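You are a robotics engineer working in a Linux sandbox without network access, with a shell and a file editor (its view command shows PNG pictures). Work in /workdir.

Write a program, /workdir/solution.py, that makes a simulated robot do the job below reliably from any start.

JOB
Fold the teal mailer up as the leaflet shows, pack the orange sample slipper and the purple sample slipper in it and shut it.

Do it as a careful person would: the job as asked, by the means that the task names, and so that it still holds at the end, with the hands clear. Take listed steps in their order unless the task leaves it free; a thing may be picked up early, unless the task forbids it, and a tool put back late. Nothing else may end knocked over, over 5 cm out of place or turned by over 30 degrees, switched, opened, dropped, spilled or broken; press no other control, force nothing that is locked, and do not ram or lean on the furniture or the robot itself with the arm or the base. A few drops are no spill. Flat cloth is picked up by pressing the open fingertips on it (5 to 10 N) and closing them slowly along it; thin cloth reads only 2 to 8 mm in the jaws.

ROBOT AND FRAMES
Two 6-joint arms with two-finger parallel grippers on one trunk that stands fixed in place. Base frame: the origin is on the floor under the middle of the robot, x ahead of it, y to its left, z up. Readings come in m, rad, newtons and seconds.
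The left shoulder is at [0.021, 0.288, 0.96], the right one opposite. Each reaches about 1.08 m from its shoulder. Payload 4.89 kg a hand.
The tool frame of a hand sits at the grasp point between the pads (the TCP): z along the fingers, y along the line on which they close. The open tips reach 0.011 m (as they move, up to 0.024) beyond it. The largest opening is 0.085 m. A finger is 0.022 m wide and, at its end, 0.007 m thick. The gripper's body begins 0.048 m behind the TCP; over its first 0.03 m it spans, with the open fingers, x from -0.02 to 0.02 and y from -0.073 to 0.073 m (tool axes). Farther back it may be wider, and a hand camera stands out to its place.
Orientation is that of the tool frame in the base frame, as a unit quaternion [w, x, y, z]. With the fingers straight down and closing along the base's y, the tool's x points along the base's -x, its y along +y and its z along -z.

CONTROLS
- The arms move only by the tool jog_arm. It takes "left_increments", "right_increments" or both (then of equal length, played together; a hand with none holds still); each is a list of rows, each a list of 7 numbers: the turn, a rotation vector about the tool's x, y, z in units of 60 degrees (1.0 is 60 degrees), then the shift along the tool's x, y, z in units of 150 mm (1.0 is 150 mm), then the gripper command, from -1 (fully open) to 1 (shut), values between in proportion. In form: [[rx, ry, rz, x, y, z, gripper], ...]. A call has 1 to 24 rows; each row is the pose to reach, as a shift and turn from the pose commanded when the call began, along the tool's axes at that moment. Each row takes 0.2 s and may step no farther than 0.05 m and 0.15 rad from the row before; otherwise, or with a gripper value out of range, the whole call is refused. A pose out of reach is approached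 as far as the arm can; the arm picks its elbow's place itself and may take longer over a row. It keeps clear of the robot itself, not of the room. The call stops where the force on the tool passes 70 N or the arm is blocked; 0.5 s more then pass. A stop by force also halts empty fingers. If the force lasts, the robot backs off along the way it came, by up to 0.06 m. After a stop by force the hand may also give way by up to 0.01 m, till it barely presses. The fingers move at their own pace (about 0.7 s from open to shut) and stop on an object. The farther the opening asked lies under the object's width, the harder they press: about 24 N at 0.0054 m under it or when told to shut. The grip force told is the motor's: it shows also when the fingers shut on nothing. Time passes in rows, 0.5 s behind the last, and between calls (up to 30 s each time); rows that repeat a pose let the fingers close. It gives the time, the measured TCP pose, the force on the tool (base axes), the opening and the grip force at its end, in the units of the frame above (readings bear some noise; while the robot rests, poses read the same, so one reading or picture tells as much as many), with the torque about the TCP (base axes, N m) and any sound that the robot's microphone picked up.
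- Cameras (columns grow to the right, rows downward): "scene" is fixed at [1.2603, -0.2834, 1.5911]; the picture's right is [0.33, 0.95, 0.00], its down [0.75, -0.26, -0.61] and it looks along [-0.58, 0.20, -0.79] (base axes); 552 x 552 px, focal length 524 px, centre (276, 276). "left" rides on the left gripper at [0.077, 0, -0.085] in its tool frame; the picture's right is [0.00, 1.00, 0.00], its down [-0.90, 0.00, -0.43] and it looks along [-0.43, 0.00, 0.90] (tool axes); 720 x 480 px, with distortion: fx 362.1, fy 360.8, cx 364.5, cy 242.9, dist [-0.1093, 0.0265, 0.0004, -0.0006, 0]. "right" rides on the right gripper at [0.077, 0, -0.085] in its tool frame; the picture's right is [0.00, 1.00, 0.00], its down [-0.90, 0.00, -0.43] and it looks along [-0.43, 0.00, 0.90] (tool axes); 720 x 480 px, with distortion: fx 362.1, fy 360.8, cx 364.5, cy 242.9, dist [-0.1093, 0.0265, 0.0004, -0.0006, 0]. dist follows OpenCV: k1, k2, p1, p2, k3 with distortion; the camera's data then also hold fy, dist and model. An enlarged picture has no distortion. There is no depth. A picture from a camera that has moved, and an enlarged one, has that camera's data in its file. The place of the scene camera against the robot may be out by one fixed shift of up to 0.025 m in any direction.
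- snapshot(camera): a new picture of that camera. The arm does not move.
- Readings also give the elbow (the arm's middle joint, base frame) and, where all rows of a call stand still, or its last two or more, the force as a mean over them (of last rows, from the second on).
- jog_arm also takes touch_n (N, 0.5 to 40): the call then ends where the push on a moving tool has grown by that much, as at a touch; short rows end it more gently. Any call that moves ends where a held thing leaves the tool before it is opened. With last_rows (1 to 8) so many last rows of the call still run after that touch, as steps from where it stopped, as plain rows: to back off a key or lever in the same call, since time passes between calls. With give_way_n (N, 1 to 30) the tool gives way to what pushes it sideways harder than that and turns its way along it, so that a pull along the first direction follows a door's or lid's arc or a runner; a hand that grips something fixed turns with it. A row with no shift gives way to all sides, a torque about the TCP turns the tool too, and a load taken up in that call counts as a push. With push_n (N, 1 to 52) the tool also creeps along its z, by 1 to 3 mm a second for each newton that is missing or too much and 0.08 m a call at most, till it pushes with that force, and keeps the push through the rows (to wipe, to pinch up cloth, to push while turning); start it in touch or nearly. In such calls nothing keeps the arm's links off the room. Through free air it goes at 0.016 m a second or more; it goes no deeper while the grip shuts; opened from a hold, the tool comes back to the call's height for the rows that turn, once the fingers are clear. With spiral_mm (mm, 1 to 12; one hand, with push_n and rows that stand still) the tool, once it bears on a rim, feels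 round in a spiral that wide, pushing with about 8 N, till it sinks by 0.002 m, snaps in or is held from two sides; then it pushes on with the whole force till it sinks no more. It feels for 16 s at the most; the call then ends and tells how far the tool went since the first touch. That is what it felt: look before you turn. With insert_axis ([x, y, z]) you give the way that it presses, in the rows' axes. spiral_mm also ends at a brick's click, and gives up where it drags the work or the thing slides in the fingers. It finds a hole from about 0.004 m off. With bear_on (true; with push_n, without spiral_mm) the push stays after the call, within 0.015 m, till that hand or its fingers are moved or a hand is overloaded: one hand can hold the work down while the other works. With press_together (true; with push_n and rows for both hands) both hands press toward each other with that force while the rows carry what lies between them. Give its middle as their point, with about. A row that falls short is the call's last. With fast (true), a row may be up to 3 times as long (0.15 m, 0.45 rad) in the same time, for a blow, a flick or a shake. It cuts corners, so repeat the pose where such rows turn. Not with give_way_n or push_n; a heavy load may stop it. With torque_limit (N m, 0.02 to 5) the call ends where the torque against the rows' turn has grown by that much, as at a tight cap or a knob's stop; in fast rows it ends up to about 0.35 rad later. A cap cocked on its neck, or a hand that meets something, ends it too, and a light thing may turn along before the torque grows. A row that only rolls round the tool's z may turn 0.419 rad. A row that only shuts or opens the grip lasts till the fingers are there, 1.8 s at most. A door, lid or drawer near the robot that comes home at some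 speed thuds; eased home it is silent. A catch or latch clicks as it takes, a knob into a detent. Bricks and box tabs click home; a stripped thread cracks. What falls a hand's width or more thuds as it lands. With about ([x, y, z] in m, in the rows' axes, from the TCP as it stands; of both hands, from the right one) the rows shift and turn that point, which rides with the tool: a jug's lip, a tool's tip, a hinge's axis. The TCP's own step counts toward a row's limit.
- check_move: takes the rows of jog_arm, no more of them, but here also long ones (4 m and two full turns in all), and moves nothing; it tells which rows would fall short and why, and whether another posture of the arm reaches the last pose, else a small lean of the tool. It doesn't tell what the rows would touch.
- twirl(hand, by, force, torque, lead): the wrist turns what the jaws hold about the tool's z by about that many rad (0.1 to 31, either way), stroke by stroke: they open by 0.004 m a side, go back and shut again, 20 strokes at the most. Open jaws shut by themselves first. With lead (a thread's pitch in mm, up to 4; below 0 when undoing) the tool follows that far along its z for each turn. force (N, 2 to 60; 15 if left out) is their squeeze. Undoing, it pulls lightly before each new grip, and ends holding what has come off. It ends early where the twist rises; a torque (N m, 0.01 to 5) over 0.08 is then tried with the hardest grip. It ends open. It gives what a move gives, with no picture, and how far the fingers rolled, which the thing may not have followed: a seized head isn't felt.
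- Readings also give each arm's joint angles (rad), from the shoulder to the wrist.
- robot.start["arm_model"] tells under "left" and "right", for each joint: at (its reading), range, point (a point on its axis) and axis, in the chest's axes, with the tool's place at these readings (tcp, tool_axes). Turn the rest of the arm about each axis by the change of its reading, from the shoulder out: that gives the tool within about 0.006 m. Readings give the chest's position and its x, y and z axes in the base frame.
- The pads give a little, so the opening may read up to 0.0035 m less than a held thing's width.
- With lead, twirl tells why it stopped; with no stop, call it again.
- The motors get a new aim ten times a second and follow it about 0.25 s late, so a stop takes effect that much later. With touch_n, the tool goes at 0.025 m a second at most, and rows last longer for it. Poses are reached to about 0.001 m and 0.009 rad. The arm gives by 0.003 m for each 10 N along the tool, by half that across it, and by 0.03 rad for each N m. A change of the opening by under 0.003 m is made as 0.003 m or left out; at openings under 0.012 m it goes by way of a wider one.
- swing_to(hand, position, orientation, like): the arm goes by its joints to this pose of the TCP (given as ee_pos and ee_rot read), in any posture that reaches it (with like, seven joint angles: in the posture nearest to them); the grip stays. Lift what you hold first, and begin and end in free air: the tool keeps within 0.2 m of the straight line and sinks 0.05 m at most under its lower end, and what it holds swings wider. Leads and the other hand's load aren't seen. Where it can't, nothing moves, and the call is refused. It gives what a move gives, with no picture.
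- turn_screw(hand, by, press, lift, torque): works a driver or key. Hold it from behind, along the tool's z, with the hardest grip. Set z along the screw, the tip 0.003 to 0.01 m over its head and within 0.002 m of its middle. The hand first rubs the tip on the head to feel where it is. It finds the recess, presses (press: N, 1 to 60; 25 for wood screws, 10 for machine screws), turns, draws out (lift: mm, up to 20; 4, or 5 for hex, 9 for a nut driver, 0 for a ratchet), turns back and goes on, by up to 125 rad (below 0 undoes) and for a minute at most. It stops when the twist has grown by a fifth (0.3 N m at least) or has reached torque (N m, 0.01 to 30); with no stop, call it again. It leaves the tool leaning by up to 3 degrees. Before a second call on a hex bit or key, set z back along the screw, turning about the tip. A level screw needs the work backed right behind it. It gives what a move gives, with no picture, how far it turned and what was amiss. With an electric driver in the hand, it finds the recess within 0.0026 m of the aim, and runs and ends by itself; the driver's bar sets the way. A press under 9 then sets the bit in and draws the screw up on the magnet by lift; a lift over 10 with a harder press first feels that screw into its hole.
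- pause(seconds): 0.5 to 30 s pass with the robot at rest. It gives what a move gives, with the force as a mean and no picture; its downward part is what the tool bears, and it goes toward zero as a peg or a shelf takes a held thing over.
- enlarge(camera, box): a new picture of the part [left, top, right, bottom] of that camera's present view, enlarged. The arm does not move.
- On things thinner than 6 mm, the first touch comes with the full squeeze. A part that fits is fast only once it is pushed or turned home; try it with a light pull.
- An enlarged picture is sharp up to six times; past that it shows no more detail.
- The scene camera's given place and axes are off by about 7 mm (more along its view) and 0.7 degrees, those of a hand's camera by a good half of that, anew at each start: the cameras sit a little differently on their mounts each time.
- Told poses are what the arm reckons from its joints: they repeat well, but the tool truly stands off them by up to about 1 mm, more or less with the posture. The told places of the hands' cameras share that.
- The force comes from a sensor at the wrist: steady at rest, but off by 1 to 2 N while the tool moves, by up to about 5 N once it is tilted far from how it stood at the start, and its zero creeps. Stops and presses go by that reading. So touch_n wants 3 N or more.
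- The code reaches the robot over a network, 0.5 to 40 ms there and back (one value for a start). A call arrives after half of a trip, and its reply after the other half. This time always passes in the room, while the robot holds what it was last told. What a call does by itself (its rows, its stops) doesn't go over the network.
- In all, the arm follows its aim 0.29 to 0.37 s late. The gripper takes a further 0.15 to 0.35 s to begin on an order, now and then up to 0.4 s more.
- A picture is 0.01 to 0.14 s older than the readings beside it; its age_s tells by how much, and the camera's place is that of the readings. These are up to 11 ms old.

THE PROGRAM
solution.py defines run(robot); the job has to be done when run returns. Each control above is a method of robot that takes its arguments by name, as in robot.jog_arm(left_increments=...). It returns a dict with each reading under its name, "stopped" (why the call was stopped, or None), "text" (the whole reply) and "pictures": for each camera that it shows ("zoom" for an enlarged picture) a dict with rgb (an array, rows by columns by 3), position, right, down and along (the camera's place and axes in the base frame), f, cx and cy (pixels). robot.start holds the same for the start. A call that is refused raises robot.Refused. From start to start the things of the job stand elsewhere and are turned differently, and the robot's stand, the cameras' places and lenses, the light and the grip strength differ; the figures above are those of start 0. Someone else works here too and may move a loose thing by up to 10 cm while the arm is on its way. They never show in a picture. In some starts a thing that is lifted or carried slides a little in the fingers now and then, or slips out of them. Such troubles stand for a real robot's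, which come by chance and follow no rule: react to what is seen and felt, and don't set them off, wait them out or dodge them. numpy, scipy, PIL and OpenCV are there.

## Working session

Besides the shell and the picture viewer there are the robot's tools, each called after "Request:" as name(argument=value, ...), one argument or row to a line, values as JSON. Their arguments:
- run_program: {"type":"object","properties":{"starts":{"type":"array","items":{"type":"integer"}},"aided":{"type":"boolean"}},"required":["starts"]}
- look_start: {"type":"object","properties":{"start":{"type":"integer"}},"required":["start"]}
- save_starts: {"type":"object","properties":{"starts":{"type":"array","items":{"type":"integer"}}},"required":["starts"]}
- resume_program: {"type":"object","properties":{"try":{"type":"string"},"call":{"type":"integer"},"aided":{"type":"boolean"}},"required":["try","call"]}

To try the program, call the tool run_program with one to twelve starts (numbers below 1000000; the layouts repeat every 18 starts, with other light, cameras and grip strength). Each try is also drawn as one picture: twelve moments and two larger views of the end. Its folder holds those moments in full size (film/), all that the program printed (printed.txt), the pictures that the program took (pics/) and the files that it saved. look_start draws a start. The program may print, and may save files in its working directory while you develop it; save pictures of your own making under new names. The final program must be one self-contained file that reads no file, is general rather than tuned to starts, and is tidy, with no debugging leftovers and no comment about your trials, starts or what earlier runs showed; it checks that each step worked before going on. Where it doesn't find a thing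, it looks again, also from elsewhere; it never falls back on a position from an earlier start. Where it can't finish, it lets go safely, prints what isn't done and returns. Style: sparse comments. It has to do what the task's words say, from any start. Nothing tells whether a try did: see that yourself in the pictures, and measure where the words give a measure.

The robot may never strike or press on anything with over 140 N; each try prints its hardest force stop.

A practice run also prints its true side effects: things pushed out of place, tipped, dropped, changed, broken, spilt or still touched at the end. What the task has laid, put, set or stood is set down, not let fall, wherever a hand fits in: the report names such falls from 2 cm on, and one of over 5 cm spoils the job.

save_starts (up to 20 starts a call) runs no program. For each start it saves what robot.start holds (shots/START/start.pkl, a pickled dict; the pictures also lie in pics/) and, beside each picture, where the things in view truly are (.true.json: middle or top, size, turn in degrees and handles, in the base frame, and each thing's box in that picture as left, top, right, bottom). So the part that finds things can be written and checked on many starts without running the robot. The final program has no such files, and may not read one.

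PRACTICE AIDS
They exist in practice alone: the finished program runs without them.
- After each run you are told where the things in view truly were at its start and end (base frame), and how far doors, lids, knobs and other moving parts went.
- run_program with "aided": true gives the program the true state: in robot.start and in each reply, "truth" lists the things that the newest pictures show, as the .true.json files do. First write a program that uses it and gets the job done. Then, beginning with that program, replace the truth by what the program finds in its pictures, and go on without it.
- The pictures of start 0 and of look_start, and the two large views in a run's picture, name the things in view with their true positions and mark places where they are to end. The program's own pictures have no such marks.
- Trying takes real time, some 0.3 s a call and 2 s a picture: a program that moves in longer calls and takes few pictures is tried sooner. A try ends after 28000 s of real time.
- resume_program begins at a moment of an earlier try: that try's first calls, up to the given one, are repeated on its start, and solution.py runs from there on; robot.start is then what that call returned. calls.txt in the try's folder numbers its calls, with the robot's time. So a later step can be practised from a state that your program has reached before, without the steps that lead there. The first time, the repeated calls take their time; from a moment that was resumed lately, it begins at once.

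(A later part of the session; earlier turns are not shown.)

```bash
cd /workdir && cat src/g_steps.py src/h_plan.py
```

```text
from f_sight import *


LIFT_STOPS = (3, 7, 11, 15, 20, 25, 31, 38, 46, 55, 65, 75, 85)
SWAYS = ({"front": 94, "back": 98}, {"front": 82, "back": 82})


def inside(sx):
    return [(sx * x, y) for x in (0, 20, 40) for y in (-25, -10, 5)]


def beside(sx):
    return [(sx * x, y) for x in (145, 158) for y in (-25, -10)]


def side_work():
    return np.vstack([side_edge(1).path(70), roll_path()])


class Folding(Sight):
    """The folds. The hand h works on the mailer's side of the same name while the other one holds it."""

    def on(self, path, h="right"):
        return carried(self.world.box, mirrored(path, SIGN[h]))

    def felt(self, h, zero):
        return (self.force(h) - zero) @ self.world.box[:3, :3]

    def nudge(self, h, by, width=None, **options):
        self.shift(h, self.world.box[:3, :3] @ by, width, **options)

    def expect(self, h, **folds):
        self.world.folds.update({f"{h} {name}".replace("_", " "): angle for name, angle in folds.items()})

    def best_hold(self, h, spots, work, states):
        """The pose for holding the card down that leaves most room, also to the other hand on its path."""
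        leans = [(0, 0)] + [(lean, towards) for lean in (12, 22, 32) for towards in range(0, 360, 45)]
        poses = np.array([pose([x, y, 0], camera, *lean) for x, y in spots for camera in range(0, 360, 45)
                          for lean in leans])
        poses[:, 2] = CARD + np.abs(tool_axes(poses)[:, 2, :2]) @ [11, 4.5]
        room = np.minimum(22.0, self.world.support(self.on(poses)[:, :3]) - 15)
        for state in states:
            k = room > 0
            if k.any():
                room[k] = np.minimum(room[k], self.clearance(
                    h, self.on(poses[k]), None, {**self.world.folds, **state}, ("base",), True))
        theirs = self.arms[OTHER[h]].solve(resample(work, 30, 20))[2].reshape(-1, 4)
        theirs, best = theirs[theirs[:, 3] > 8.5], (-np.inf, poses[0])
        room -= length(poses[:, 3:5]) / 10
        for i in np.argsort(-room):
            if room[i] <= max(best[0], -5):
                break
            gap = gap_between(self.arms[h].solve(self.on(poses[i]))[2], theirs) - 5
            best = max(best, (min(room[i], gap), poses[i]), key=lambda found: found[0])
        return best[1], best[0]

    def hold(self, h, spots, force, work, states=({},)):
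        p, room = self.best_hold(h, spots, work, states)
        if room < -3:
            raise Trouble("no room to hold the mailer down")
        self.press(h, self.on(p), force)

    def press(self, h, p, force):
        """Presses on the card with the shut fingertips, without pushing it sideways."""
        self.travel(h, moved(p, UP * 8))
        self.confirm()
        zero = self.force(h)
        self.nudge(h, -UP * (8.5 + force / 4), step=6)
        for _ in range(5):
            f = self.felt(h, zero)
            if length(f[:2]) < 2.5 and abs(f[2] - force) < 0.1 * force + 1:
                return
            self.nudge(h, np.r_[f[:2] / 3, np.clip((f[2] - force) / 2.1, -9, 9)], step=6)
        if abs(self.felt(h, zero)[2] - force) > 0.3 * force:
            raise Trouble("the card is not held down")

    def let_go(self, h):
        p = self.aim[h].copy()
        p[:3] = self.measured(h)[:3]
        self.go(h, moved(p, UP * 2), moved(p, UP * 12), step=8)

    def bite(self, h, touch, normal, force):
        """Feels for the table beside a card's edge, then creeps against the edge until it presses with this force."""
        self.travel(h, moved(touch, normal * 7 + UP * 9))
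        zero = self.force(h)
        self.shift(h, -UP * 11, step=5, rest=1)
        self.shift(h, UP * max(self.force(h)[2] - zero[2] - 1.5, 0) / 2.6 - normal * 3.5, step=4, rest=1)
        sliding, f = self.force(h), 0
        while f < force:
            if (touch - self.aim[h])[:3] @ normal > 4 + force / 1.5:
                raise Trouble("the card's edge is not where it was seen")
            self.shift(h, -normal * np.clip((force - f) / 2.5, 1, 1.5 if f < 2 else 3))
            f = (self.force(h) - sliding) @ normal
        return zero

    def lift_edge(self, h, edge, force, stops, bowing=0):
        """Carries a flap's free edge up by friction, pressing it towards its crease all the way."""
        last, reach = edge.state(self.world.folds)
        if last < 2:
            last, reach = 0, edge.reach
        touch = edge.finger(last, reach)
        zero = self.bite(h, self.on(touch), self.world.box[:3, :3] @ edge.normal, force - 1)
        offset = apply(np.linalg.inv(self.world.box), self.aim[h][:3]) - touch[:3]
        reach, offset = reach + offset @ edge.out, offset - edge.out * (offset @ edge.out)
        for a in [a for a in stops if a > last + 2]:
            f, before = self.felt(h, zero), reach
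            if f @ edge.normal < 0.2 * force * cos(last):
                raise Trouble("the flap slipped off the finger")
            wanted = min(force, np.interp(last, [20, 45], [force, 7]))
            reach -= np.clip((wanted - f @ (edge.normal * cos(last) + UP * sin(last))) / 2.8, -0.6, 1.5)
            reach -= bowing * (a - last) * np.interp(a, [0, 20, 46, 60], [0, 1, 1, 0])
            angles = np.union1d(np.linspace(last, a, int(np.ceil((a - last) / 5)) + 1), edge.hand_over.clip(last, a))
            way = [edge.finger(b, np.interp(b, [last, a], [before, reach])) for b in angles[1:]]
            self.go(h, self.on(moved(way, offset)), step=6, degrees=3)
            last = a
        return reach

    def overfold(self, h, path, first):
        """Folds a wall right over, as far as it goes, so that it springs back to upright."""
        self.travel(h, self.on(path([first]), h)[0])
        zero = self.force(h)
        self.go(h, self.on(path(np.arange(first, 156, 5.0)), h), step=18, rest=1)
        for a in range(160, 201, 5):
            self.go(h, self.on(path([a]), h), step=4)
            if self.felt(h, zero)[2] > (30 if self.measured(h)[2] < self.world.table + 17 else 48):
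                break
        self.go(h, self.on(path(np.arange(a, 60, -5.0)), h), step=25)

    def drag(self, h, finger, goal):
        """Slides the flat blank along under one fingertip."""
        self.give_room(h, resample([self.on(finger), carried(goal, finger)], 50))
        self.press(h, self.on(finger), 33)
        self.shift(h, (goal - self.world.box)[:3, 3], step=15, rest=1)
        self.world.box = goal
        self.let_go(h)

    def fold_front(self, h):
        edge = front_edge(SIGN[h])
        work = np.vstack([self.on(edge.path(55)), self.on(front_path(np.arange(20, 181, 20.0)), h)])
        self.hold(OTHER[h], [(x, y) for x in (-15, 15) for y in (22, 34)], 44, work, ({}, {"front": 160}))
        if self.world.folds["front"] < 17:
            self.lift_edge(h, edge, 15, (9, 35, 55))
            self.nudge(h, edge.out * 45, step=20)
            self.world.folds["front"] = 22
        self.overfold(h, front_path, min(self.world.folds["front"] - 6, 55))
        self.nudge(h, [0, -20, 20])
        self.world.folds["front"] = 88
        for side in HANDS:
            self.expect(side, front_ear=-41)
        self.let_go(OTHER[h])

    def carry(self, h, grip, stops):
        """Takes the mailer by its front wall and slides it through these places."""
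        path = [carried(B, grip) for B in stops]
        self.give_room(h, path)
        self.travel(h, self.on(moved(grip, [0, -45 * cos(self.world.folds["front"]), 0], 45)))
        self.go(h, self.on(grip), rest=4)
        if not CARD / 2 < self.width(h) < 2 * CARD:
            raise Trouble("the front wall is not between the fingers")
        try:
            self.go(h, path, step=15, degrees=4, rest=1)
        finally:
            self.world.move_box(stops[np.argmin(length((np.array(path) - self.aim[h])[:, :3]))])
        self.shift(h, width=40, rest=3, loose=True)
        self.shift(h, UP * 50)

    def lift_back(self, h):
        edge = back_edge(SIGN[h])
        self.hold(OTHER[h], [(SIGN[h] * x, y) for x in (25, 45) for y in (-15, 0)], 34, self.on(edge.path(85)),
                  ({}, {"back": 85, "lid": 12}))
        self.lift_edge(h, edge, 4.5, LIFT_STOPS, 0.1)
        self.go(h, self.on([moved(edge.finger(a), -UP * 12) for a in range(80, 29, -5)]), step=20)
        self.nudge(h, edge.normal * 25)
        self.world.folds["back"] = 40
        self.let_go(OTHER[h])

    def fold_back(self, h):
        first = min(self.world.folds["back"] + self.world.folds["lid"] - 6, 70)
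        states = [{"back": a, "left back ear": e, "right back ear": e} for a, e in ((90, 0), (120, 0), (140, -20), (160, -75))]
        self.hold(OTHER[h], beside(-SIGN[h]), 35, self.on(back_path(np.arange(first, 181, 15.0)), h), states)
        self.overfold(h, back_path, first)
        self.nudge(h, UP * 40)
        self.world.folds.update(back=92, front=85)
        for side in HANDS:
            self.expect(side, back_ear=-41)
        self.let_go(OTHER[h])

    def fold_ears(self, h):
        self.hold(OTHER[h], inside(-SIGN[h]), 22, self.on(np.vstack([ear_path(1), ear_path(-1)]), h), SWAYS)
        for name, sy in ((h + " back ear", 1), (h + " front ear", -1)):
            if self.world.folds[name] < 80:
                path = self.on(ear_path(sy), h)
                self.travel(h, path[0])
                self.go(h, path, step=15, rest=2)
                self.go(h, path[:-8:-1], moved(path[-8], UP * 45), step=20)
                self.world.folds[name] = 88
        self.let_go(OTHER[h])

    def stand_walls(self, h):
        """Eases the front and back walls in as far as their creases will let them stay."""
        front, back = self.on([pose([50, y, 45], 270) for y in (-110, -77.5)], h), self.on(upright_path(), h)
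        self.hold(OTHER[h], beside(-SIGN[h]), 15, np.vstack([front, back]), SWAYS)
        self.travel(h, front[0])
        self.go(h, front, front[0], step=12)
        self.travel(h, back[0])
        self.go(h, back, step=20, rest=2)
        self.go(h, moved(back[-3], UP * 20), moved(back[-3], UP * 50))
        self.world.folds.update(front=90, back=88)
        self.let_go(OTHER[h])

    def raise_side(self, h):
        edge = side_edge(SIGN[h])
        reach = self.lift_edge(h, edge, 5, LIFT_STOPS[:-4], 0.11)
        path = self.on([moved(edge.finger(a, reach), -UP * np.interp(a, [46, 65], [0, 10])) for a in range(50, 76, 5)])
        self.go(h, path, step=12, rest=2)
        self.go(h, path[::-1], step=20)
        self.nudge(h, [SIGN[h] * 50, 0, 0])
        self.expect(h, wall=27, strip=6, inner=2)

    def roll_side(self, h):
        """Rolls the inner wall over and down, and rocks the pinched walls until the tabs find their slots."""
        def pinch(width, lean, asked=0):
            return self.on(pose([102 - width / 2, 0, 14 + width / 2 * sin(lean)], 270, lean, 0, asked), h)

        path = self.on(roll_path(self.world.folds[h + " strip"] + self.world.folds[h + " inner"] > 70), h)
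        self.travel(h, path[0])
        self.nudge(OTHER[h], UP * 7)
        self.go(h, path[:-4], step=15)
        self.go(h, path[-4:], step=8, loose=True)
        self.go(h, pinch(29, 0, 29), rest=1, loose=True)
        for lean in (0, 0, 9, 0, 6, -1, 4, 0):
            width = self.width(h)
            self.go(h, pinch(max(width - 5, 11), lean, (width - 9) * (width > 21.5)), degrees=3, rest=2, loose=True)
        for width in (14, 17, 30):
            self.shift(h, width=width, rest=2, loose=True)
        self.nudge(h, UP * 55)

    def fold_side(self, h):
        self.hold(OTHER[h], inside(-SIGN[h]), 30, self.on(side_work(), h), SWAYS)
        if side_edge(SIGN[h]).state(self.world.folds)[0] < 22:
            self.raise_side(h)
        self.clicks = 0
        self.roll_side(h)
        ridge = self.on(pose([97, 0, 68], 270), h)
        self.go(h, moved(ridge, UP * 12), rest=3)
        self.go(h, moved(ridge, -UP * 8), step=6, rest=1)
        self.go(h, moved(ridge, UP * 12))
        self.expect(h, **dict.fromkeys(("wall", "strip", "inner"), 90 if self.clicks else 50))
        self.let_go(OTHER[h])

    def fold_wing(self, h):
        self.press(OTHER[h], self.on(WALL_TOP, h), 28)
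        path = self.on(wing_path(), h)
        self.travel(h, path[0])
        self.go(h, path, step=12, rest=2)
        self.go(h, path[:-9:-1], step=20)
        self.nudge(h, [SIGN[h] * 30, -10, 20])
        self.expect(h, wing=90)
        self.let_go(OTHER[h])

    def back_up(self, h):
        """Stands the other hand behind the back wall, so that the mailer cannot slide away."""
        self.travel(OTHER[h], self.on(moved(BACKSTOP, [0, 8, 0]), h))
        self.confirm()
        self.go(OTHER[h], self.on(BACKSTOP, h))

    def fold_tuck(self, h):
        self.back_up(h)
        path = self.on(tuck_path(self.world.folds["lid"] + self.world.folds["back"] - 90), h)
        self.travel(h, path[0])
        self.go(h, path[1:], step=8, rest=1)
        self.go(h, path[:4:-1], moved(path[5], UP * 40), step=15)
        self.world.folds.update(lid=15, tuck=55)

    def shut_lid(self, h):
        if self.world.folds["tuck"] < 35:
            self.fold_tuck(h)
        else:
            self.back_up(h)
        path = self.on(shutting_path(0), h)
        self.travel(h, moved(path[0], UP * 10), ("lid", "tuck"))
        for p in path:
            self.go(h, p, step=8, loose=True)
        self.nudge(h, -UP * 9, step=4)
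        self.nudge(h, UP * 30, width=0)
        self.world.folds.update(lid=90, tuck=90)
        self.go(h, self.on(moved(LID_TOP, UP * 30)))
        self.go(h, self.on([moved(LID_TOP, UP * z) for z in (4, -7)]), step=6, rest=1)
        self.nudge(h, UP * 60)
        self.nudge(OTHER[h], [0, 15, 10])
from g_steps import *


BULGES = sorted(grid(*[(-1, -0.5, 0, 0.5, 1)] * 2).reshape(-1, 2), key=length)


def between(A, B, count=14, bulge=(0, 0), pace=1.0, long_turn=False):
    """Places on the way from A to B, with the way bent by the bulge and the turn made early or late."""
    turned = wrap(yaw_of(B) - yaw_of(A))
    turned -= 360 * np.sign(turned) * long_turn
    return [placed(*(A[:3, 3] + (B - A)[:3, 3] * s + np.r_[bulge, 0] * sin(180 * s)), yaw_of(A) + turned * s ** pace)
            for s in np.linspace(0, 1, count)]


def tasks():
    """For each fold: poses of the working hand, taken to be the right one, and a pose of the holding hand."""
    middle = pose([-20, -10, 5], 225, 15, 180)
    aside = pose([-152, -15, 8], 225, 25, 180)
    return {
        "front": (np.vstack([front_edge(1).path(55)[::2], front_path([12, 60, 170])]), pose([0, 28, 5], 135, 22, 90)),
        "lift back": (back_edge(1).path(85)[::2], moved(middle, [50, 0, 0])),
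        "back": (back_path([32, 70, 110, 170]), aside),
        "ears": (np.vstack([ear_path(1)[[0, 3, 5, 8, 12, 19]], ear_path(-1)[::6]]), middle),
        "stand": (upright_path()[::6], aside),
        "side": (side_work()[::4], middle),
        "wing": (wing_path()[::6], WALL_TOP),
        "shut": (np.vstack([tuck_path(0)[::11], shutting_path(0)[[0, 2, 4, 9, 13]]]), BACKSTOP),
    }


class Planning(Folding):
    """Chooses where on the table the work is done, and by which hand."""

    TASKS = tasks()

    def ease_of(self, task, h, places):
        eases, balls = [], []
        for hand, path in zip((h, OTHER[h]), self.TASKS[task]):
            poses = np.vstack([carried(B, mirrored(path, SIGN[h])) for B in places])
            eases.append(self.ease(hand, poses, SLIPPERS).reshape(len(places), -1).min(1))
            balls.append(self.arms[hand].solve(poses)[2].reshape(len(places), -1, 4))
        gaps = [gap_between(*pair) + {"shut": -5, "wing": 12}.get(task, 45) for pair in zip(*balls)]
        return np.minimum.reduce(eases + [gaps, self.world.support(poses[:, :3]) - 25])

    def lie_of(self, places, folds, avoid=()):
        """How much room the mailer has in each of these places, and how well its base lies on the table."""
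        outline, base = card_outline(folds), np.c_[PANELS["base"][3], np.zeros(4)]
        points = np.array([apply(B, outline) for B in places])
        others = [name for name in SLIPPERS if name not in avoid]
        room = np.minimum(self.world.room_distance(points) - 15, self.world.slipper_distance(points, others))
        return room.min(1), self.world.support(np.array([apply(B, base) for B in places])).min(1)

    def discomfort(self, places, todo, start):
        """Adds up how far each of these folds, made by the better of its hands, falls short of easy."""
        total = np.array(start, float)
        for task, hands in todo:
            k = np.flatnonzero(total < total.min() + 120)
            ease = np.max([self.ease_of(task, h, [places[i] for i in k]) for h in hands], 0)
            total[np.setdiff1d(np.arange(len(total)), k)] = np.inf
            total[k] += (22 - ease).clip(0) ** 2 / 25
        return total

    def working_place(self, todo, avoid):
        folds = {**self.world.folds, "front": 90}
        places = [placed(*apply(self.world.corner, [u, v, 0])[:2], self.world.table, yaw)
                  for u in range(150, 421, 25) for v in range(120, 421, 25) for yaw in range(-130, -59, 10)]
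        room, support = self.lie_of(places, folds, avoid)
        places = [B for B, r, s in zip(places, room, support) if r > 15 and s > 15]
        if not places:
            raise Trouble("there is no free place on the table to work in")
        awkward = [length(B[:2, 3] - [520, 0]) / 25 + abs(wrap(yaw_of(B) + 90 - bearing(B[:2, 3]) / 2)) / 4 for B in places]
        return places[np.argmin(self.discomfort(places, todo, awkward))]

    def way_to_carry(self, start, goal, avoid):
        """The hand, its grip on the front wall and the places through which it takes the mailer."""
        folds, best = {**self.world.folds, "front": 90}, (-np.inf,)
        ends = [np.minimum(found.min(), cap) for found, cap in zip(self.lie_of([start, goal], folds, avoid), (12, 0))]
        for stops in (between(start, goal, 14, 100 * bulge, pace) for bulge in BULGES for pace in (1, 0.7, 1.5)):
            lie = min(found.min() - end for found, end in zip(self.lie_of(stops, folds, avoid), ends))
            if lie > best[0]:
                for h in HANDS:
                    for grip in (pose([0, -HALF_Y, 36], camera) for camera in (0, 180)):
                        ease = self.ease(h, [carried(B, grip) for B in stops], SLIPPERS).min() - 10
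                        best = max(best, (min(lie, ease), ease, h, grip, stops), key=lambda found: found[:2])
            if best[0] > -1:
                break
        return best[0], best[2:]

    def front_place(self, goal, avoid):
        """Where the blank has to be slid for the front wall's fold, and the way on from there."""
        box, shifts = self.world.box, grid(np.arange(-330, 61, 30), np.arange(-300, 391, 30), [0]).reshape(-1, 3)
        places = [frame(shift) @ box for shift in shifts]
        room, support = self.lie_of(places, self.world.folds, avoid)
        least = min(self.lie_of([box], self.world.folds, avoid)[0][0], 12) - 1
        places = [B for B, r, s in zip(places, room, support) if r > least and s > -15]
        score = np.minimum(self.ease_of("front", "right", places), 20) - [length((B - box)[:3, 3]) / 30 for B in places]
        best = (-np.inf,)
        for i in np.argsort(-score)[:15]:
            if score[i] <= best[0]:
                break
            sliding = self.lie_of(between(box, places[i], 8), self.world.folds, avoid)[0].min() - least
            carrying, way = self.way_to_carry(places[i], goal, avoid)
            best = max(best, (score[i] + min(sliding, carrying + 1, 0), places[i], way), key=lambda found: found[0])
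        return best[1:]

    def way_to_drag(self, goal):
        fingers = [(h, pose([0, 58, CARD], camera)) for h in HANDS for camera in range(0, 360, 90)]
        return max(fingers, key=lambda f: self.ease(f[0], [carried(B, f[1]) for B in between(self.world.box, goal, 5)]).min())

    def working_space(self, place, todo):
        """Balls that cover the hands at work on a mailer in this place."""
        balls = [self.arms[hand].solve(carried(place, mirrored(path, SIGN[h])))[2].reshape(-1, 4)
                 for task, hands in todo for h in hands for hand, path in zip((h, OTHER[h]), self.TASKS[task])]
        return np.vstack(balls)

    def free_places(self, name, balls):
        """Places for a slipper that keep clear of these balls, of the other things and of the table's edges."""
        world, places, room = self.world, [], []
        rim = grid(np.linspace(-1, 1, 5), (-1, 1), [0]).reshape(-1, 3) * [*SLIPPER_HALF, 0]
        balls = balls[balls[:, 2] - balls[:, 3] < world.table + 80]
        for u, v, yaw in grid(np.arange(50, 720, 30), np.arange(50, 720, 30), np.arange(0, 180, 45)).reshape(-1, 3):
            T = world.corner @ placed(u, v, world.table - world.corner[2, 3], yaw)
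            places.append(T)
            room.append((slipper_gap(T, balls[:, :3]) - balls[:, 3]).min() - 10)
        points = np.array([apply(T, rim) for T in places])
        room = np.minimum.reduce([room, world.support(points).min(1) - 5, world.room_distance(points).min(1) - 25,
                                  world.slipper_distance(points, (name,)).min(1) - 30]).clip(None, 15)
        return [T for T, r in zip(places, room) if r >= room.max() - 3]
```

```bash
cd /workdir && cat src/i_pack.py src/j_job.py
```

```text
from h_plan import *


SLOTS = ((16, 32), (12, -29))
SOLE = grid(np.linspace(-55, 55, 5), (-13, 13), [15]).reshape(-1, 3)
HEIGHTS = ((20, 42), (62,))
STRAYS = (np.eye(4), placed(10, 12, 0, 5), placed(0, -12, 0, -5))
GATES = [[(0, -130)], [(195, -26)], [(-195, -26)]] + [
    [(sx * 195, -26), (sx * x, 5), (sx * x, 135)] for x in (240, 270) for sx in (1, -1)]


def squeezed(grip):
    """A grip with the opening that holds the soft slipper firmly but does not squash it out of the fingers."""
    return moved(grip, width=37 if grip[6] > 80 else 32)


def released(grip):
    return moved(grip, width=grip[..., 6] - 12)


def far_off(h):
    return pose([200, -SIGN[h] * 800, 1400], 180)


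class Packing(Planning):
    """Moves the slippers."""

    GRIPS, GRIP_COSTS = slipper_grips()

    def __init__(self, robot):
        super().__init__(robot)
        self.dead_ends, self.dropped = [], set()

    def grip_ease(self, h, name, place, grips):
        ease = self.clearance(h, carried(place, grips), far_off(OTHER[h]), skip=(name,), blunt=True)
        near = [grips, moved(grips, UP * 20), backed(grips, 45)]
        return np.minimum(ease, self.ease(h, carried(place, np.vstack(near)), SLIPPERS).reshape(3, -1).min(0) + 6)

    def ways_out(self, place, height):
        """Ways from a place to where a slipper hangs free at this height. Only the mailer's walls need more."""
        box, level = self.world.box, self.world.table
        x, y, z = (np.linalg.inv(box) @ place)[:3, 3]

        def at(xy, rise):
            return placed(*apply(box, [*xy, 0])[:2], level + rise, yaw_of(place))

        if abs(x) > HALF_X + 10 or abs(y) > HALF_Y + 10:
            return [[at((x, y), max(height, z + 18))]]
        high = max(85, z + 18)
        over = [at((x, y), high), at((x, -26), high)]
        return [over + [at(gate[0], high)] + [at(xy, height) for xy in gate] for gate in GATES]

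    def way_to_bring(self, name, h, grip, start, goal, height):
        """The hand's way with a slipper, low and over the table, and apart from that its way into the mailer."""
        world, arm = self.world, self.arms[h]
        least = min(45, *world.support([start[:3, 3], goal[:3, 3]]) - 5)

        def poses(places):
            return np.array([carried(T, grip) for T in places])

        def free(places):
            sole = np.array([apply(T, SOLE) for T in places])
            return (world.support(sole.mean(1)).min() > least and arm.solve(poses(places))[0].min() > 0
                    and self.clearance(h, poses(places), far_off(OTHER[h]), skip=(name,)).min() > -3
                    and self.slack(h, poses(places), 10, other=far_off(OTHER[h]), skip=(name,)) >= 0)

        outs, backs = (list(filter(free, self.ways_out(T, height))) for T in (start, goal))
        for bulge, pace, out, back in itertools.product(BULGES[:13], (1.5, 0.6), outs, backs):
            if len(out) > 1 and len(back) > 1 and not bulge.any():
                out, back = out[:2], back[:2]
            places = between(out[-1], back[-1], 12, 160 * bulge, pace)
            if np.abs(np.diff(arm.solve(poses(places))[1])).max() > 180:
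                places = between(out[-1], back[-1], 12, 160 * bulge, pace, True)
            if free(places):
                return poses(out[:-1] + places), poses(back[::-1])
        return None

    @contextlib.contextmanager
    def loaded(self, h, grip):
        (tcp, R), arm = tcp_of(grip), self.arms[h]
        arm.load = np.c_[(SOLE - tcp) @ R, np.full(len(SOLE), 15)]
        yield
        arm.load = arm.load[:0]

    def best_move(self, name, start, goals, heights):
        """The hand, grip, goal and way with which a slipper is best taken from its start to one of these goals."""
        options = []
        for h in HANDS:
            taking = np.minimum(self.grip_ease(h, name, start, self.GRIPS), 10)
            for goal, turned in itertools.product(goals, (False, True)):
                k = np.flatnonzero((taking > 1) & ((self.GRIPS[:, 5] > 135) == turned))
                if len(k):
                    ease = np.minimum(taking[k], self.grip_ease(h, name, goal, released(self.GRIPS[k])))
                    score = np.where(ease > 1, 30 + ease - self.GRIP_COSTS[k], 0)
                    options.append((score.max(), h, self.GRIPS[k[score.argmax()]], goal))
        options.sort(key=lambda option: -option[0])
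        for height, (score, h, grip, goal) in itertools.product(heights, options):
            with self.loaded(h, squeezed(grip)):
                legs = score > 0 and self.way_to_bring(name, h, squeezed(grip), start, goal, height)
            if legs:
                return h, grip, goal, legs
        return None

    def take(self, name, h, grip):
        """Grips a slipper, after a close look at it, and lifts it a little."""
        start = self.world.slippers[name]
        self.travel(h, backed(carried(start, grip), 50), (name,))
        found = self.find_slipper(name, self.views(start[None, :3, 3]))
        if found is not None:
            self.world.slippers[name] = found
        if found is None or apart(found, start) > 40:
            raise Trouble("the slipper has been moved")
        grip = carried(found, grip)
        self.go(h, backed(grip, 50), backed(grip, 12), step=12)
        self.go(h, grip, step=6, touch_n=12)
        self.shift(h, width=squeezed(grip)[6], rest=4, loose=True)
        if not self.holding(h):
            raise Trouble("the slipper is not in the fingers")
        self.shift(h, UP * 18, step=12)

    def set_down(self, h, level):
        """Lowers the hand until the slipper bears on something. If that is a wall's top, it tries further in."""
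        for _ in range(4):
            self.shift(h, UP * (level - self.aim[h][2]), step=5, touch_n=4)
            inwards = (self.world.box[:3, 3] - self.aim[h][:3]) * [1, 1, 0]
            if self.aim[h][2] < level + 18 or length(inwards) > 150:
                return
            self.go(h, moved(self.aim[h], UP * 12), moved(self.aim[h], UP * 12 + unit(inwards) * 7), step=10)
        self.shift(h, UP * (level - self.aim[h][2]), step=5, touch_n=15)

    def move_slipper(self, name, h, grip, goal, legs):
        self.give_room(h, np.vstack([backed(legs[0][0], 60), *legs]))
        self.take(name, h, grip)
        del self.world.slippers[name]
        self.dropped.add(name)
        try:
            self.go(h, legs[0], step=25, degrees=6, rest=1)
            if len(legs[1]) > 1:
                self.confirm()
                self.go(h, legs[1], step=25, rest=1)
        finally:
            if self.holding(h):
                self.set_down(h, goal[2, 3] + grip[2])
                self.dropped.remove(name)
        self.world.slippers[name] = goal
        self.shift(h, width=self.width(h) + 10, rest=3, loose=True)
        self.shift(h, UP * 6, released(grip)[6], rest=2, loose=True)
        self.go(h, backed(self.aim[h], 45), step=20, loose=True)

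    def move_aside(self, name, balls, heights, onwards=()):
        """A move to the nearest free place; with goals given, to one from which the slipper can go on to them."""
        start = self.world.slippers[name]
        places = sorted(self.free_places(name, balls), key=lambda T: length((T - start)[:3, 3]))
        places = [T for T in places if min(length((T[:3, 3] - arm.base)[:2]) for arm in self.arms.values()) < 800]
        for place, yaw in itertools.product(places[:40:3] + places[40::7][:40], (0, 180)):
            goal = place @ placed(0, 0, 0, yaw)
            move = all(apart(goal, T) > 40 for T in self.dead_ends) and self.best_move(name, start, [goal], heights)
            if move and (not onwards or all(self.best_move(name, goal @ off, onwards, heights) for off in STRAYS)):
                return move
        return None

    def set_aside(self, name, balls):
        move = self.move_aside(name, balls, HEIGHTS[0]) or self.move_aside(name, balls, HEIGHTS[1])
        if not move:
            raise Trouble(f"the {name} slipper cannot be set aside")
        self.move_slipper(name, *move)

    def stowed(self, name):
        return self.world.packed(name) and name not in self.dropped

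    def pack(self, name):
        """Takes a slipper to its place in the mailer, or else to where it can be gripped anew."""
        world, start = self.world, self.world.slippers[name]
        taken = [(np.linalg.inv(world.box) @ T)[1, 3] for other, T in world.slippers.items()
                 if other != name and world.packed(other)]
        x, y = SLOTS[bool(taken and taken[0] > 0)]
        goals = [world.box @ placed(-x * cos(yaw), y, CARD + 0.5, yaw) for yaw in (0, 180)]
        card = apply(world.box, card_outline(world.folds))
        self.dropped.discard(name)
        for heights in HEIGHTS:
            move = self.best_move(name, start, goals, heights)
            if not move:
                self.dead_ends.append(start)
                move = self.move_aside(name, np.c_[card, np.full(len(card), 45)], heights, goals)
            if move:
                return self.move_slipper(name, *move)
        raise Trouble(f"the {name} slipper cannot be reached")
from i_pack import *


FOLDS = ([(task, (h,)) for task in ("ears", "side", "wing") for h in HANDS]
         + [(task, HANDS) for task in ("lift back", "back", "stand", "shut")])
FRONT_UP = {"front": 90, "left front ear": -45, "right front ear": -45}


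def swept(places, folds):
    """Balls that cover the mailer's edges in these places."""
    points = np.vstack([apply(B, card_outline(folds)) for B in places])
    return np.c_[points, np.full(len(points), 10)]


class Job(Packing):
    """Takes the leaflet's steps one by one, and looks after each move whether it has done what it should."""

    def __init__(self, robot):
        super().__init__(robot)
        self.todo, self.place, self.first_place, self.space = FOLDS, None, None, None

    def attempt(self, what, action):
        try:
            action()
            return True
        except (Trouble, self.robot.Refused) as trouble:
            print(f"{what}: {trouble}")
            self.come_free()
            return False

    def step(self, what, done, action, tries=5):
        for _ in range(tries):
            if done():
                return True
            self.attempt(what, action)
            if not any(self.attempt("looking", self.look) for _ in range(3)):
                return False
        return done()

    def come_free(self):
        """Loosens both hands from what they touch and draws them back a little."""
        for h in self.highest_first():
            if self.aim[h][2] < self.world.table + 280:
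                with contextlib.suppress(Trouble, self.robot.Refused):
                    if self.width(h) > 1.5:
                        self.shift(h, width=min(self.width(h) + 22, 85), rest=3, loose=True)
                    self.go(h, backed(np.r_[self.measured(h)[:3] + UP * 4, self.aim[h][3:]], 25), step=10, loose=True)
                    self.adopt(h)

    def far_slippers(self):
        return [name for name, T in self.world.slippers.items() if length(T[:2, 3]) > 780]

    def clear_away(self, balls, names=SLIPPERS, gap=-5):
        """Sets aside a slipper that lies among these balls, and tells whether there was one."""
        for name in names:
            room = slipper_gap(self.world.slippers[name], balls[:, :3]) - balls[:, 3]
            if room.min() < gap and not self.world.packed(name):
                self.set_aside(name, np.vstack([balls, self.space]))
                return True
        return False

    def lay_out(self):
        """Decides where the front wall is folded and where all the rest."""
        self.place = self.working_place(FOLDS, self.far_slippers())
        self.first_place, (_, _, stops) = self.front_place(self.place, self.far_slippers())
        self.space = np.vstack([swept(between(self.world.box, self.first_place, 6), {}), swept(stops, FRONT_UP),
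                                self.working_space(self.first_place, [("front", ("right",))]),
                                self.working_space(self.place, FOLDS)])

    def begin(self):
        """Makes room, slides the blank within reach or folds its front wall, whichever is next."""
        if self.place is None or apart(self.first_place, self.world.box) > 25:
            self.lay_out()
        if self.clear_away(self.space, sorted(set(SLIPPERS) - set(self.far_slippers())), 0):
            return
        if apart(self.first_place, self.world.box) > 25:
            self.drag(*self.way_to_drag(self.first_place), self.first_place)
        elif not self.clear_away(self.working_space(self.world.box, [("front", ("right",))])):
            self.fold_front("right")

    def take_to(self, place):
        h, grip, stops = self.way_to_carry(self.world.box, place, SLIPPERS)[1]
        if not self.clear_away(swept(stops, self.world.folds), gap=-12):
            self.carry(h, grip, stops)

    def fold(self, task, hands, action):
        """Makes one fold, or first moves the mailer or a slipper if it cannot be made as they lie."""
        self.todo = [entry for entry in self.todo if entry != (task, hands)]
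        self.space = np.vstack([self.working_space(self.world.box, self.todo + [(task, hands)]),
                                swept([self.world.box], self.world.folds)])
        ease, h = max((min(self.ease_of(task, h, [self.world.box])[0], 25), h) for h in hands)
        place = self.working_place([(task, hands)] * 6 + self.todo, SLIPPERS) if ease < 0 else self.world.box
        if apart(place, self.world.box) > 15:
            self.take_to(place)
        elif not self.clear_away(self.working_space(place, [(task, (h,))])):
            action(h)

    def fold_side(self, h):
        folds = self.world.folds
        if min(folds["front"], folds["back"]) < 86 and folds[OTHER[h] + " wall"] < 10:
            self.attempt("standing the walls upright", lambda: self.stand_walls(h))
        super().fold_side(h)

    def pack_next(self):
        self.pack(next(name for name in SLIPPERS if not self.stowed(name)))

    def steps(self):
        world = self.world

        def folding(what, creases, angle, task, hands, action):
            return what, lambda: min(world.folds[name] for name in creases) > angle, lambda: self.fold(task, hands, action)

        yield "feeling for the table", lambda: self.calibration is None, self.feel_table
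        yield "folding the front wall", lambda: world.folds["front"] > 84, self.begin, 11
        yield "turning the mailer", lambda: apart(self.place, world.box) < 25, lambda: self.take_to(self.place)
        yield folding("lifting the back wall", ["back"], 22, "lift back", HANDS, self.lift_back)
        yield folding("folding the back wall", ["back"], 85, "back", HANDS, self.fold_back)
        for h in HANDS:
            yield folding(f"folding the {h} ears", [h + " front ear", h + " back ear"], 78, "ears", (h,), self.fold_ears)
        yield folding("standing the walls upright", ["front", "back"], 85, "stand", HANDS, self.stand_walls)
        for h in HANDS:
            yield folding(f"folding the {h} side", [h + " wall", h + " strip", h + " inner"], 80, "side", (h,), self.fold_side)
        yield "packing the slippers", lambda: all(map(self.stowed, SLIPPERS)), self.pack_next, 16
        for h in HANDS:
            yield folding(f"folding the {h} wing", [h + " wing"], 83, "wing", (h,), self.fold_wing)
        yield folding("shutting the lid", ["lid"], 85, "shut", HANDS, self.shut_lid)

    def work(self):
        """Does the job and gives the steps that are left undone."""
        steps = list(self.steps())
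        if any(self.attempt("finding the things", lambda: self.survey(lookout)) for lookout in LOOKOUTS):
            while steps and self.step(*steps[0]):
                steps.pop(0)
        return [what for what, *_ in steps]


def run(robot):
    undone = Job(robot).work()
    print("Not done: " + ", ".join(undone) if undone else "The mailer is folded, packed and shut.")
```

```bash
cd /workdir && cat dev/l.sh dev/p.sh dev/d.sh; dev/l.sh 057 47 | tail -40
```

```text
#!/bin/bash
# l.sh RUN START [from call] [to call] [exclude regex]: a run's log; angles are shown only where they changed
python3 - "$@" <<'P'
import sys,glob,re
a=sys.argv[1:]+['']*5
f=sorted(glob.glob(f'/workdir/runs/{int(a[0]):03d}_start{a[1]}')+glob.glob(f'/workdir/runs/{int(a[0]):03d}_start{a[1]}_*'))[-1]+'/log.txt'
lo,hi=int(a[2] or 0),int(a[3] or 9999); ex=a[4] or 'travel<|view<|^truth'
last={}; box=''; n=0
for l in open(f):
    l=re.sub(r' +',' ',l.rstrip()).replace('[ ','[').replace('. ',' ').replace('.]',']').replace(' ]',']').replace('<_run_code','').replace('<logged','').replace('<<lambda>','')
    m=re.match(r'#(\d+)',l)
    if m: n=int(m.group(1))
    if not lo<=n<=hi or re.search(ex,l) and 'STOP' not in l and 'reach' not in l or re.match(r' (File|~|\^)',l): continue
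    def sub(m):
        k,v=m.group(1),int(m.group(2))
        if k in last and abs(last[k]-v)<2: return ''
        last[k]=v; return m.group(0)
    l=re.sub(r' (F|B|Lid|Tk|[lr](?:fe|be|O|T|I|W))=(-?\d+)',sub,l)
    l=re.sub(r'^(#\d+ \w+)<\w+',r'\1',l)
    m=re.search(r' \| BOX.*?tilt \S+',l)
    if m:
        if m.group(0)==box: l=l.replace(box,'')
        box=m.group(0)
    print(l[:400].replace(' tilt 0',''))
P
#!/bin/bash
/workdir/dev/l.sh $1 $2 $3 $4 'view<|^truth|bite|withdraw|^take[0-9]|come_free|travel' | sed -E 's/ (F|B|Lid|Tk|[lr](fe|be|O|T|I|W))[:=][-0-9/]+//g; s/sample slipper//; s/; the c.*//; s/STOP stopped in row [0-9]+ \(\w+ hand\): (the force on the tool)?/STOP/' | cut -c1-150
#!/bin/bash
# dry runs on two processors
cd /workdir/dev; export OMP_NUM_THREADS=1 OPENBLAS_NUM_THREADS=1
echo ${@:-$(seq 0 17)} | tr ' ' '\n' | xargs -P2 -I{} sh -c 'python3 dry2.py {} > /tmp/dry{}.txt 2>&1'
for i in ${@:-$(seq 0 17)}; do grep -v '\^\^\|~~\|^    \|^Traceback' /tmp/dry$i.txt | sed 's/File "\/workdir\/[a-z]*\///' | cut -c1-420; done
#192 bite (l f[-1 -1 34]) R[123.4 233.8 88.8] f[0.7 0.1 -0.6] w16
#193 bite (l f[-0 -1 34]) R[122.7 230.3 88.9] f[0.9 0.7 -0.4] w16
#194 bite (l f[-1 -1 34]) R[122.3 230 88.7] f[2.5 2.4 0.7] w16
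#195 bite (l f[-1 -1 34]) R[122.2 228.5 89.8] f[1.8 2.9 0.6] w16
#196 bite (l f[-0 -1 34]) R[121.9 227.7 89.5] f[2.7 2.3 0.4] w16 Lid=20
#197 bite (l f[-0 -1 34]) R[121 226.6 89.2] f[2.3 2.3 0.4] w16
#198 bite (l f[-1 -1 34]) R[120.9 225.4 89.2] f[1.1 2.9 1.2] w16 Lid=22
#199 bite (l f[-0 -1 34]) R[120.4 224.9 89.1] f[2.2 2.9 1.1] w16
#200 bite (l f[-0 -1 34]) R[120.5 223.2 88.8] f[1.7 2.1 0.8] w16
#201 bite (l f[-0 -1 34]) R[119.8 222.6 89.3] f[2.1 1.8 0.1] w16
#202 bite (l f[-1 -1 34]) R[119.2 222.1 89.2] f[2 2.1 0] w16 B=22
#203 bite (l f[-1 -1 34]) R[119.6 220.7 88.9] f[0.9 1.8 0.1] w16
TROUBLE lifting the back wall Trouble("the card's edge is not where it was seen") fold lift_back lift_edge bite
#204 come_free (l f[-1 -1 34]) R[119.1 220.8 88.8] f[0.4 1.7 -0] w38 Lid=24
#205 come_free (l f[-1 -1 34]) R[125.4 218.8 116.8] f[0.9 0.1 -1.1] w38 B=20 Lid=18
#206 come_free L[25.7 -5.4 33.5] f[-0.6 -0.1 -0.8] w0 | BOX [0.3 -2.2 0.6] -0.0
LOOK15 (492,-38,740.4,-100) err [-0.7 0.5] -0.2 sup 0.96/788 F:90 B:19 Lid:21/18 lfe:-41 lI:5/-0 rfe:-41 rI:3/-0 rW:6/1
STEP lifting the back wall at call 211
confirm16 sup 0.90/433 apart 2.5 true 1.6
#216 nudge L[24.9 0.7 4.2] f[-2.8 -3 18.3] w0
#217 nudge L[24.8 0.7 4.1] f[-4.2 -3.2 33.9] w0
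#218 nudge L[24.9 0.6 4.2] f[0.7 0.3 32.1] w0
#220 bite (l f[1 0 32]) R[124.1 233.1 88.4] f[1 0.2 0.1] w16
#221 bite (l f[0 0 32]) R[123.2 230 88.7] f[1.3 0.5 -0.4] w16
#222 bite (l f[1 1 32]) R[122.3 229.3 89.1] f[1.9 1.9 0] w16
#223 bite (l f[0 0 32]) R[122.3 228 88.9] f[1.7 2.8 0.4] w16
#224 bite (l f[0 1 33]) R[122 227.6 88.8] f[2.4 2.8 0.5] w16 Lid=20
#225 bite (l f[0 1 32]) R[121.9 226.6 90] f[1.8 2.7 0.7] w16
#226 bite (l f[0 0 33]) R[121.5 226.2 89.8] f[2.4 3.1 0.7] w16
#227 bite (l f[0 0 32]) R[121.4 224.3 89.7] f[1.7 2.5 0.5] w16 Lid=22
#228 bite (l f[0 0 32]) R[120.9 223.8 89.5] f[2.4 2.7 1.3] w16
#229 bite (l f[0 0 33]) R[120.6 223.4 89] f[2.4 2.6 1] w16
#230 bite (l f[0 0 32]) R[119.9 221.4 88.9] f[1.9 2.2 0.4] w16 B=22
#231 bite (l f[0 0 32]) R[119.7 221.3 88.8] f[2 1.9 0.3] w16
TROUBLE lifting the back wall Trouble("the card's edge is not where it was seen") fold lift_back lift_edge bite
#232 come_free (l f[0 0 32]) R[119.5 220.6 89.2] f[0.8 1.5 -0.1] w38 Lid=24
#233 come_free (l f[0 1 32]) R[125.8 218 116.6] f[0.8 0.2 -0.8] w38 B=20 Lid=18
#234 come_free L[24.8 -4.6 32.6] f[0.7 1.3 -0.6] w0 | BOX [-0.7 -2.1 1.6] 0.2
LOOK17 (491,-37,740.4,-100) err [-0.6 0.3] 0.0 sup 0.96/786 F:90 B:18 Lid:22/18 lfe:-41 lI:6/-0 rfe:-41 rO:-3/0 rI:5/-0 rW:5/1
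UNDONE ['lifting the back wall'] cpu 20
```

```bash
cd /workdir && cat dev/rec.py; cat dev/devtools.py; ls dev; nproc; free -g; df -h /workdir | tail -1
```

```text
# rec.py RUN START K...: pictures of recorded looks -> pics/t.png ; Rec(run,start).at(k) -> views
from data import *
class Rec(Job):
    def __init__(s,run,start):
        s.dir=sorted(glob.glob(f'/workdir/data/{int(run):03d}_start{start}')+glob.glob(f'/workdir/data/{int(run):03d}_start{start}_*'))[-1]
        class R: Refused=KeyError
        R.start=pickle.load(open(s.dir+'/start.pkl','rb')); super().__init__(R); s.count=len(glob.glob(s.dir+'/*.pkl'))-1
    def call(s,name,**k):
        s.reading=s.shot['reading']; p=picture(s.shot); s.rgb=p['rgb']; return {'pictures':{s.shot['camera']:p}}
    def get(s,k): return pickle.load(open(f'{s.dir}/{k}.pkl','rb'))
    def at(s,k):
        D=s.D=s.get(k); out=[]; s.T={}
        for n,c in s.cameras.items(): c.seat=D['seats'][n]
        s.world.__dict__.update(copy.deepcopy(D['before'] or D['after'])); s.aim=D['aim']
        for s.shot in D['shots']: out.append(s.view(s.shot['camera'])); out[-1].rgb=s.rgb; s.T.update(s.shot['truth'])
        return s.masked(out)
if __name__=='__main__':
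    r=Rec(*sys.argv[1:3]); ims=[]
    for k in sys.argv[3:]:
        for v in r.at(k):
            im=v.rgb.copy(); cv2.drawContours(im,cv2.findContours((v.layers['clear']>.5).astype(np.uint8),cv2.RETR_LIST,1)[0],-1,(255,255,0),2); ims.append(im)
    sheet(ims,3,480)
import sys,inspect; sys.path.insert(0,'/workdir/src')
from a_geometry import *
np.set_printoptions(precision=1,suppress=True,linewidth=200)
LOG=None
def log(*a):
    global LOG
    LOG=LOG or open('log.txt','a'); print(*a,file=LOG); LOG.flush()
NAMES={'front wall':('front','F'),'back wall':('back','B'),'lid':('lid','Lid'),'tuck flap':('tuck','Tk')}
for s in ('left','right'):
    for k,v,c in (('front ear','front ear','fe'),('back ear','back ear','be'),('outer wall','wall','O'),('wall top','strip','T'),('inner wall','inner','I'),('lid wing','wing','W')): NAMES[f'{s} {k}']=(f'{s} {v}',s[0]+c)
def true_box(T):
    A=[];C=[]
    for n,p in (('',(0,0)),(' front wall',(0,-67.6)),(' back wall',(0,67.6)),(' left outer wall',(-100.5,0)),(' right outer wall',(100.5,0))):
        t=T.get('teal mailer'+n)
        if t: A.append(p); C.append(np.array(t['pivot' if n else 'centre'][:2])*1000)
    if not A: return None
    A=np.array(A,float);C=np.array(C); a=A-A.mean(0); c=C-C.mean(0)
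    y=T['teal mailer']['yaw'] if 'teal mailer' in T else None
    if len(A)>1:
        y2=np.degrees(np.arctan2((a[:,0]*c[:,1]-a[:,1]*c[:,0]).sum(),(a*c).sum())); y=y2 if y is None else y+np.clip(wrap(y2-y),-0.4,0.4)*(len(A)>2)
    if y is None: return None
    return placed(*(C.mean(0)-turn(UP,y)[:2,:2]@A.mean(0)),739.5,y)
def true_leaflet(t):
    return placed(*(np.array(t['centre'][:2])*1000-96.5*heading(t['yaw']+90)[:2]),739.5,t['yaw'])
def true_slipper(t):
    return placed(*(np.array(t['centre'][:2])*1000),t['centre'][2]*1000-21.5,t['yaw']+90)
class Logged:
    n=0; fresh={}; seen=None
    def note(s,r):
        if s.seen is None: s.seen={}
        s.fresh={t['name']:t for t in r.get('truth',[])}; s.seen.update(s.fresh)
    def angles(s):
        o=' '.join(f"{c}={s.fresh['teal mailer '+k]['now']:.0f}" for k,(v,c) in NAMES.items() if 'teal mailer '+k in s.fresh and abs(s.fresh['teal mailer '+k]['now'])>1.5)
        m=s.fresh.get('teal mailer')
        if m:
            c=apply(np.linalg.inv(s.world.box),np.array(m['centre'])*1000); dy=wrap(m['yaw']-yaw_of(s.world.box))
            if length(c[:2])>1.2 or abs(dy)>0.9 or m['tilt']: o+=f" | BOX {c} {dy:.1f} tilt {m['tilt']}"
        return o
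    def call(s,name,**k):
        r=super().call(name,**k); s.n+=1; s.note(r)
        who=[f.function for f in inspect.stack(0)[1:8] if f.function not in ('play','go','shift','call','run','<module>','attempt','_run_code','_run_module_as_main')][:2]
        o=f"#{s.n} {'<'.join(who)} "
        if name=='jog_arm':
            Bi=np.linalg.inv(s.world.box)
            for h in HANDS:
                f=Bi[:3,:3]@s.force(h)
                if h+'_increments' in k: o+=f"{h[0].upper()}{apply(Bi,s.measured(h)[:3])} f{f} w{s.width(h):.0f} "+(f"g{s.reading[h+'_grasp_force']:.0f} " if s.holding(h) and s.width(h)>25 else '')
                elif length(f)>4: o+=f"({h[0]} f{f.round()}) "
            extra=[l for l in r['text'].split('\n') if not any(l.startswith(p) for p in ("stopped in","stops so far","t:",'left_','right_','chest','left joints allow','right joints allow'))]
            log(o+s.angles(),('STOP '+r['stopped'][:90]) if r['stopped'] else '',*extra)
        else: log(o+name,k.get('camera',''),s.angles())
        return r
    def truth(s,snap=True):
        if snap: s.call('snapshot',camera='scene')
        W=s.world; B=true_box(s.fresh)
        if B is not None: W.box=B
        for k,(v,c) in NAMES.items():
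            if 'teal mailer '+k in s.seen: W.folds[v]=s.seen['teal mailer '+k]['now']
        if 'mailer leaflet' in s.seen: W.leaflet=true_leaflet(s.seen['mailer leaflet'])
        for c in ('orange','purple'):
            if c+' sample slipper' in s.seen: W.slippers[c]=true_slipper(s.seen[c+' sample slipper'])
        log('truth',W.box[:2,3],round(yaw_of(W.box),1))
    def zoom(s,p,half,c='scene'):
        pic=s.robot.start['pictures'].get(c) or s.call('snapshot',camera=c)['pictures'][c]
        d=apply(s.world.box,p)/1000-pic['position']; z=d@pic['along']
        u=pic['cx']+pic['f']*(d@pic['right'])/z; v=pic['cy']+pic['f']*(d@pic['down'])/z; e=half/1000*pic['f']/z
        H,W=pic['rgb'].shape[:2]; u=np.clip(u,e,W-e); v=np.clip(v,e,H-e)
        s.call('enlarge',camera=c,box=[int(u-e),int(v-e),int(u+e),int(v+e)])
__pycache__
a.py
aided.py
build.py
corners.pkl
d.sh
data.py
devtools.py
dry.py
dry2.py
ed.py
grips.py
hands.py
l.sh
lay.py
lib0.py
mont.py
old_e_steps.py
p.sh
p1.py
packstate.pkl
rec.py
s_drag.py
s_drop.py
s_grip.py
s_pack.py
s_probe.py
sides.py
src_051
src_054
stance.py
steps.py
t1.py
t10.py
t11.py
t12.py
t2.py
t3.py
t4.py
t5.py
t6.py
t7.py
t8.py
t9.py
top.py
v1.py
v2.py
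v3.py
vis0.py
2
               total        used        free      shared  buff/cache   available
Mem:               3           0           3           0           0           3
Swap:              0           0           0
/dev/vda        252G  4.1G   78G   5% /
```

```bash
cd /workdir && dev/l.sh 057 47 105 150 'travel<|view<|^truth|travel|withdraw' | cut -c1-150 | head -50; grep -h -A0 "^LOOK" runs/05[67]_start*/log.txt | grep -E " B:(1[0-9]|2[0-9]|3[0-9]|4[0-9])" | sed -E 's/.* (B:[^ ]+)( Lid:[^ ]+)?( Tk:[^ ]+)?.*/\1\2\3/' | tr '\n' ';'
```

```text
#105 bite (l f[0 -1 32]) R[120.9 259.5 -1] f[2 5.1 -0.4] w16 F=90 lfe=-41 rfe=-41
#106 lift_edge (l f[1 -0 32]) R[122 257.6 4] f[0.2 2.8 -0.5] w16 B=2
#107 lift_edge (l f[0 -1 33]) R[121.9 256.3 16.9] f[1.6 4.4 -0.7] w16 B=4 Lid=3 rW=3
#108 lift_edge (l f[0 -1 32]) R[121.8 254 28.6] f[-0 5.5 -1] w16 B=6 Lid=6
#109 lift_edge (l f[0 -1 32]) R[122.3 251.5 40.3] f[1.2 4.7 -1] w16 B=9 Lid=8 rW=6
#110 lift_edge (l f[0 -0 32]) R[122 246.6 55.1] f[1.3 5.7 -0.4] w17 B=12 Lid=10
#111 lift_edge (l f[0 -0 32]) R[122.3 240.3 69.1] f[1 5.3 -0.7] w17 B=14 Lid=14 rW=8
#112 lift_edge (l f[0 -0 32]) R[122.6 231.1 84.3] f[0.1 5.7 0.4] w17 B=17 Lid=19
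#113 lift_edge (l f[0 -0 32]) R[122.4 218.3 101.3] f[2.4 4.8 0.5] w16 B=19 Lid=25
#114 lift_edge (l f[0 -0 32]) R[122.5 201.6 117.6] f[1.7 2.4 -0.8] w16 B=24 Lid=30 rW=10
#115 lift_edge (l f[0 -0 32]) R[122.3 180 133.1] f[1.2 2.7 -0.5] w16 B=29 Lid=35 rW=12
#116 lift_edge (l f[0 -1 32]) R[122.3 153.5 146.7] f[0.6 1.8 -0.8] w16 B=37 Lid=38
#117 lift_edge (l f[0 -0 32]) R[122.3 126 155.3] f[1.8 2.1 -0.6] w16 B=46 Lid=41
#118 lift_edge (l f[0 -0 32]) R[122.3 97.6 158.8] f[1.3 1.7 1.3] w16 B=57 rW=10
#119 lift_back (l f[0 -1 32]) R[122.1 234.1 72.3] f[0.8 0 -0.4] w16 B=21 Lid=18
#120 nudge (l f[0 -1 33]) R[129.9 257.6 72.8] f[1 0.5 -0.2] w16
#121 let_go L[22.9 0.1 16.5] f[-0.1 0.9 -0.7] w0
LOOK9 (496,-41,740.4,-100) err [-0.5 0.1] -0.1 sup 0.95/795 F:90 B:20 Lid:19 lfe:-41 lI:3/-0 rfe:-41 rT:3/-0 rW:6/1 p[-3 2 1]3
STEP lifting the back wall at call 126
confirm10 sup 0.92/442 apart 3.1 true 1.2
#131 nudge L[24 -0 4.2] f[-2.5 -2.4 18] w0
#132 nudge L[24.1 0 4.1] f[-4.3 -2.6 33.8] w0
#133 nudge L[24 -0 4.2] f[0.5 -0.2 32.1] w0
#135 bite (l f[1 0 32]) R[124.3 232.1 91.1] f[0.4 0.1 0.2] w16
#136 bite (l f[1 0 32]) R[123.5 228.8 90.9] f[0.6 -0.1 -0.3] w16
#137 bite (l f[1 0 32]) R[122.6 228.1 91.2] f[1.5 1.3 -0.4] w16
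#138 bite (l f[0 0 32]) R[122.8 227.4 91.7] f[1.6 2.4 1.1] w16
#139 bite (l f[0 -0 32]) R[122.3 226.9 91.5] f[1.9 2 0.7] w16 Lid=20
#140 bite (l f[0 -0 32]) R[122 225.7 91.5] f[1.7 3.1 1.2] w16 rW=2
#141 bite (l f[1 -0 32]) R[121.9 224.5 91.5] f[1.6 3 1.3] w16
#142 bite (l f[0 0 32]) R[121.4 223.9 91.5] f[2 2.5 0.6] w16 Lid=22
#143 bite (l f[0 -0 32]) R[121 222.6 91.6] f[1.7 2.3 0.7] w16
#144 bite (l f[1 0 32]) R[120.3 222 91] f[2 2.3 0.5] w16
#145 bite (l f[1 -0 32]) R[119.8 220.1 91.2] f[0.9 2 0.8] w16
#146 bite (l f[0 -0 33]) R[119.5 219.6 91.9] f[1.4 2 -0.1] w16 B=23
TROUBLE lifting the back wall Trouble("the card's edge is not where it was seen") fold lift_back lift_edge bite
#147 come_free (l f[1 0 32]) R[119.6 219.6 91.1] f[0.7 1.1 0] w38 Lid=24
#148 come_free (l f[0 0 32]) R[126.1 217.1 119.1] f[0.1 -0.1 -0.8] w38 B=20 Lid=18
#149 come_free L[22.9 -5.4 32.6] f[-0.2 1.2 -0.8] w0 | BOX [-0.5 -1.7 1.6] -0.3
B:25 Lid:12/15;B:26 Lid:10;B:27 Lid:9;B:25 Lid:12;B:28 Lid:6;B:22 Lid:11;B:28 Lid:6;B:23 Lid:15;B:24 Lid:14;B:21 Lid:18;B:24 Lid:19;B:27 Lid:9;B:26 Lid:7;B:29 Lid:5;B:24 Lid:13;B:23 Lid:14;B:20 Lid:19;B:18 Lid:21/18;B:18 Lid:21/18;B:19 Lid:21/18;B:18 Lid:22/18;
```

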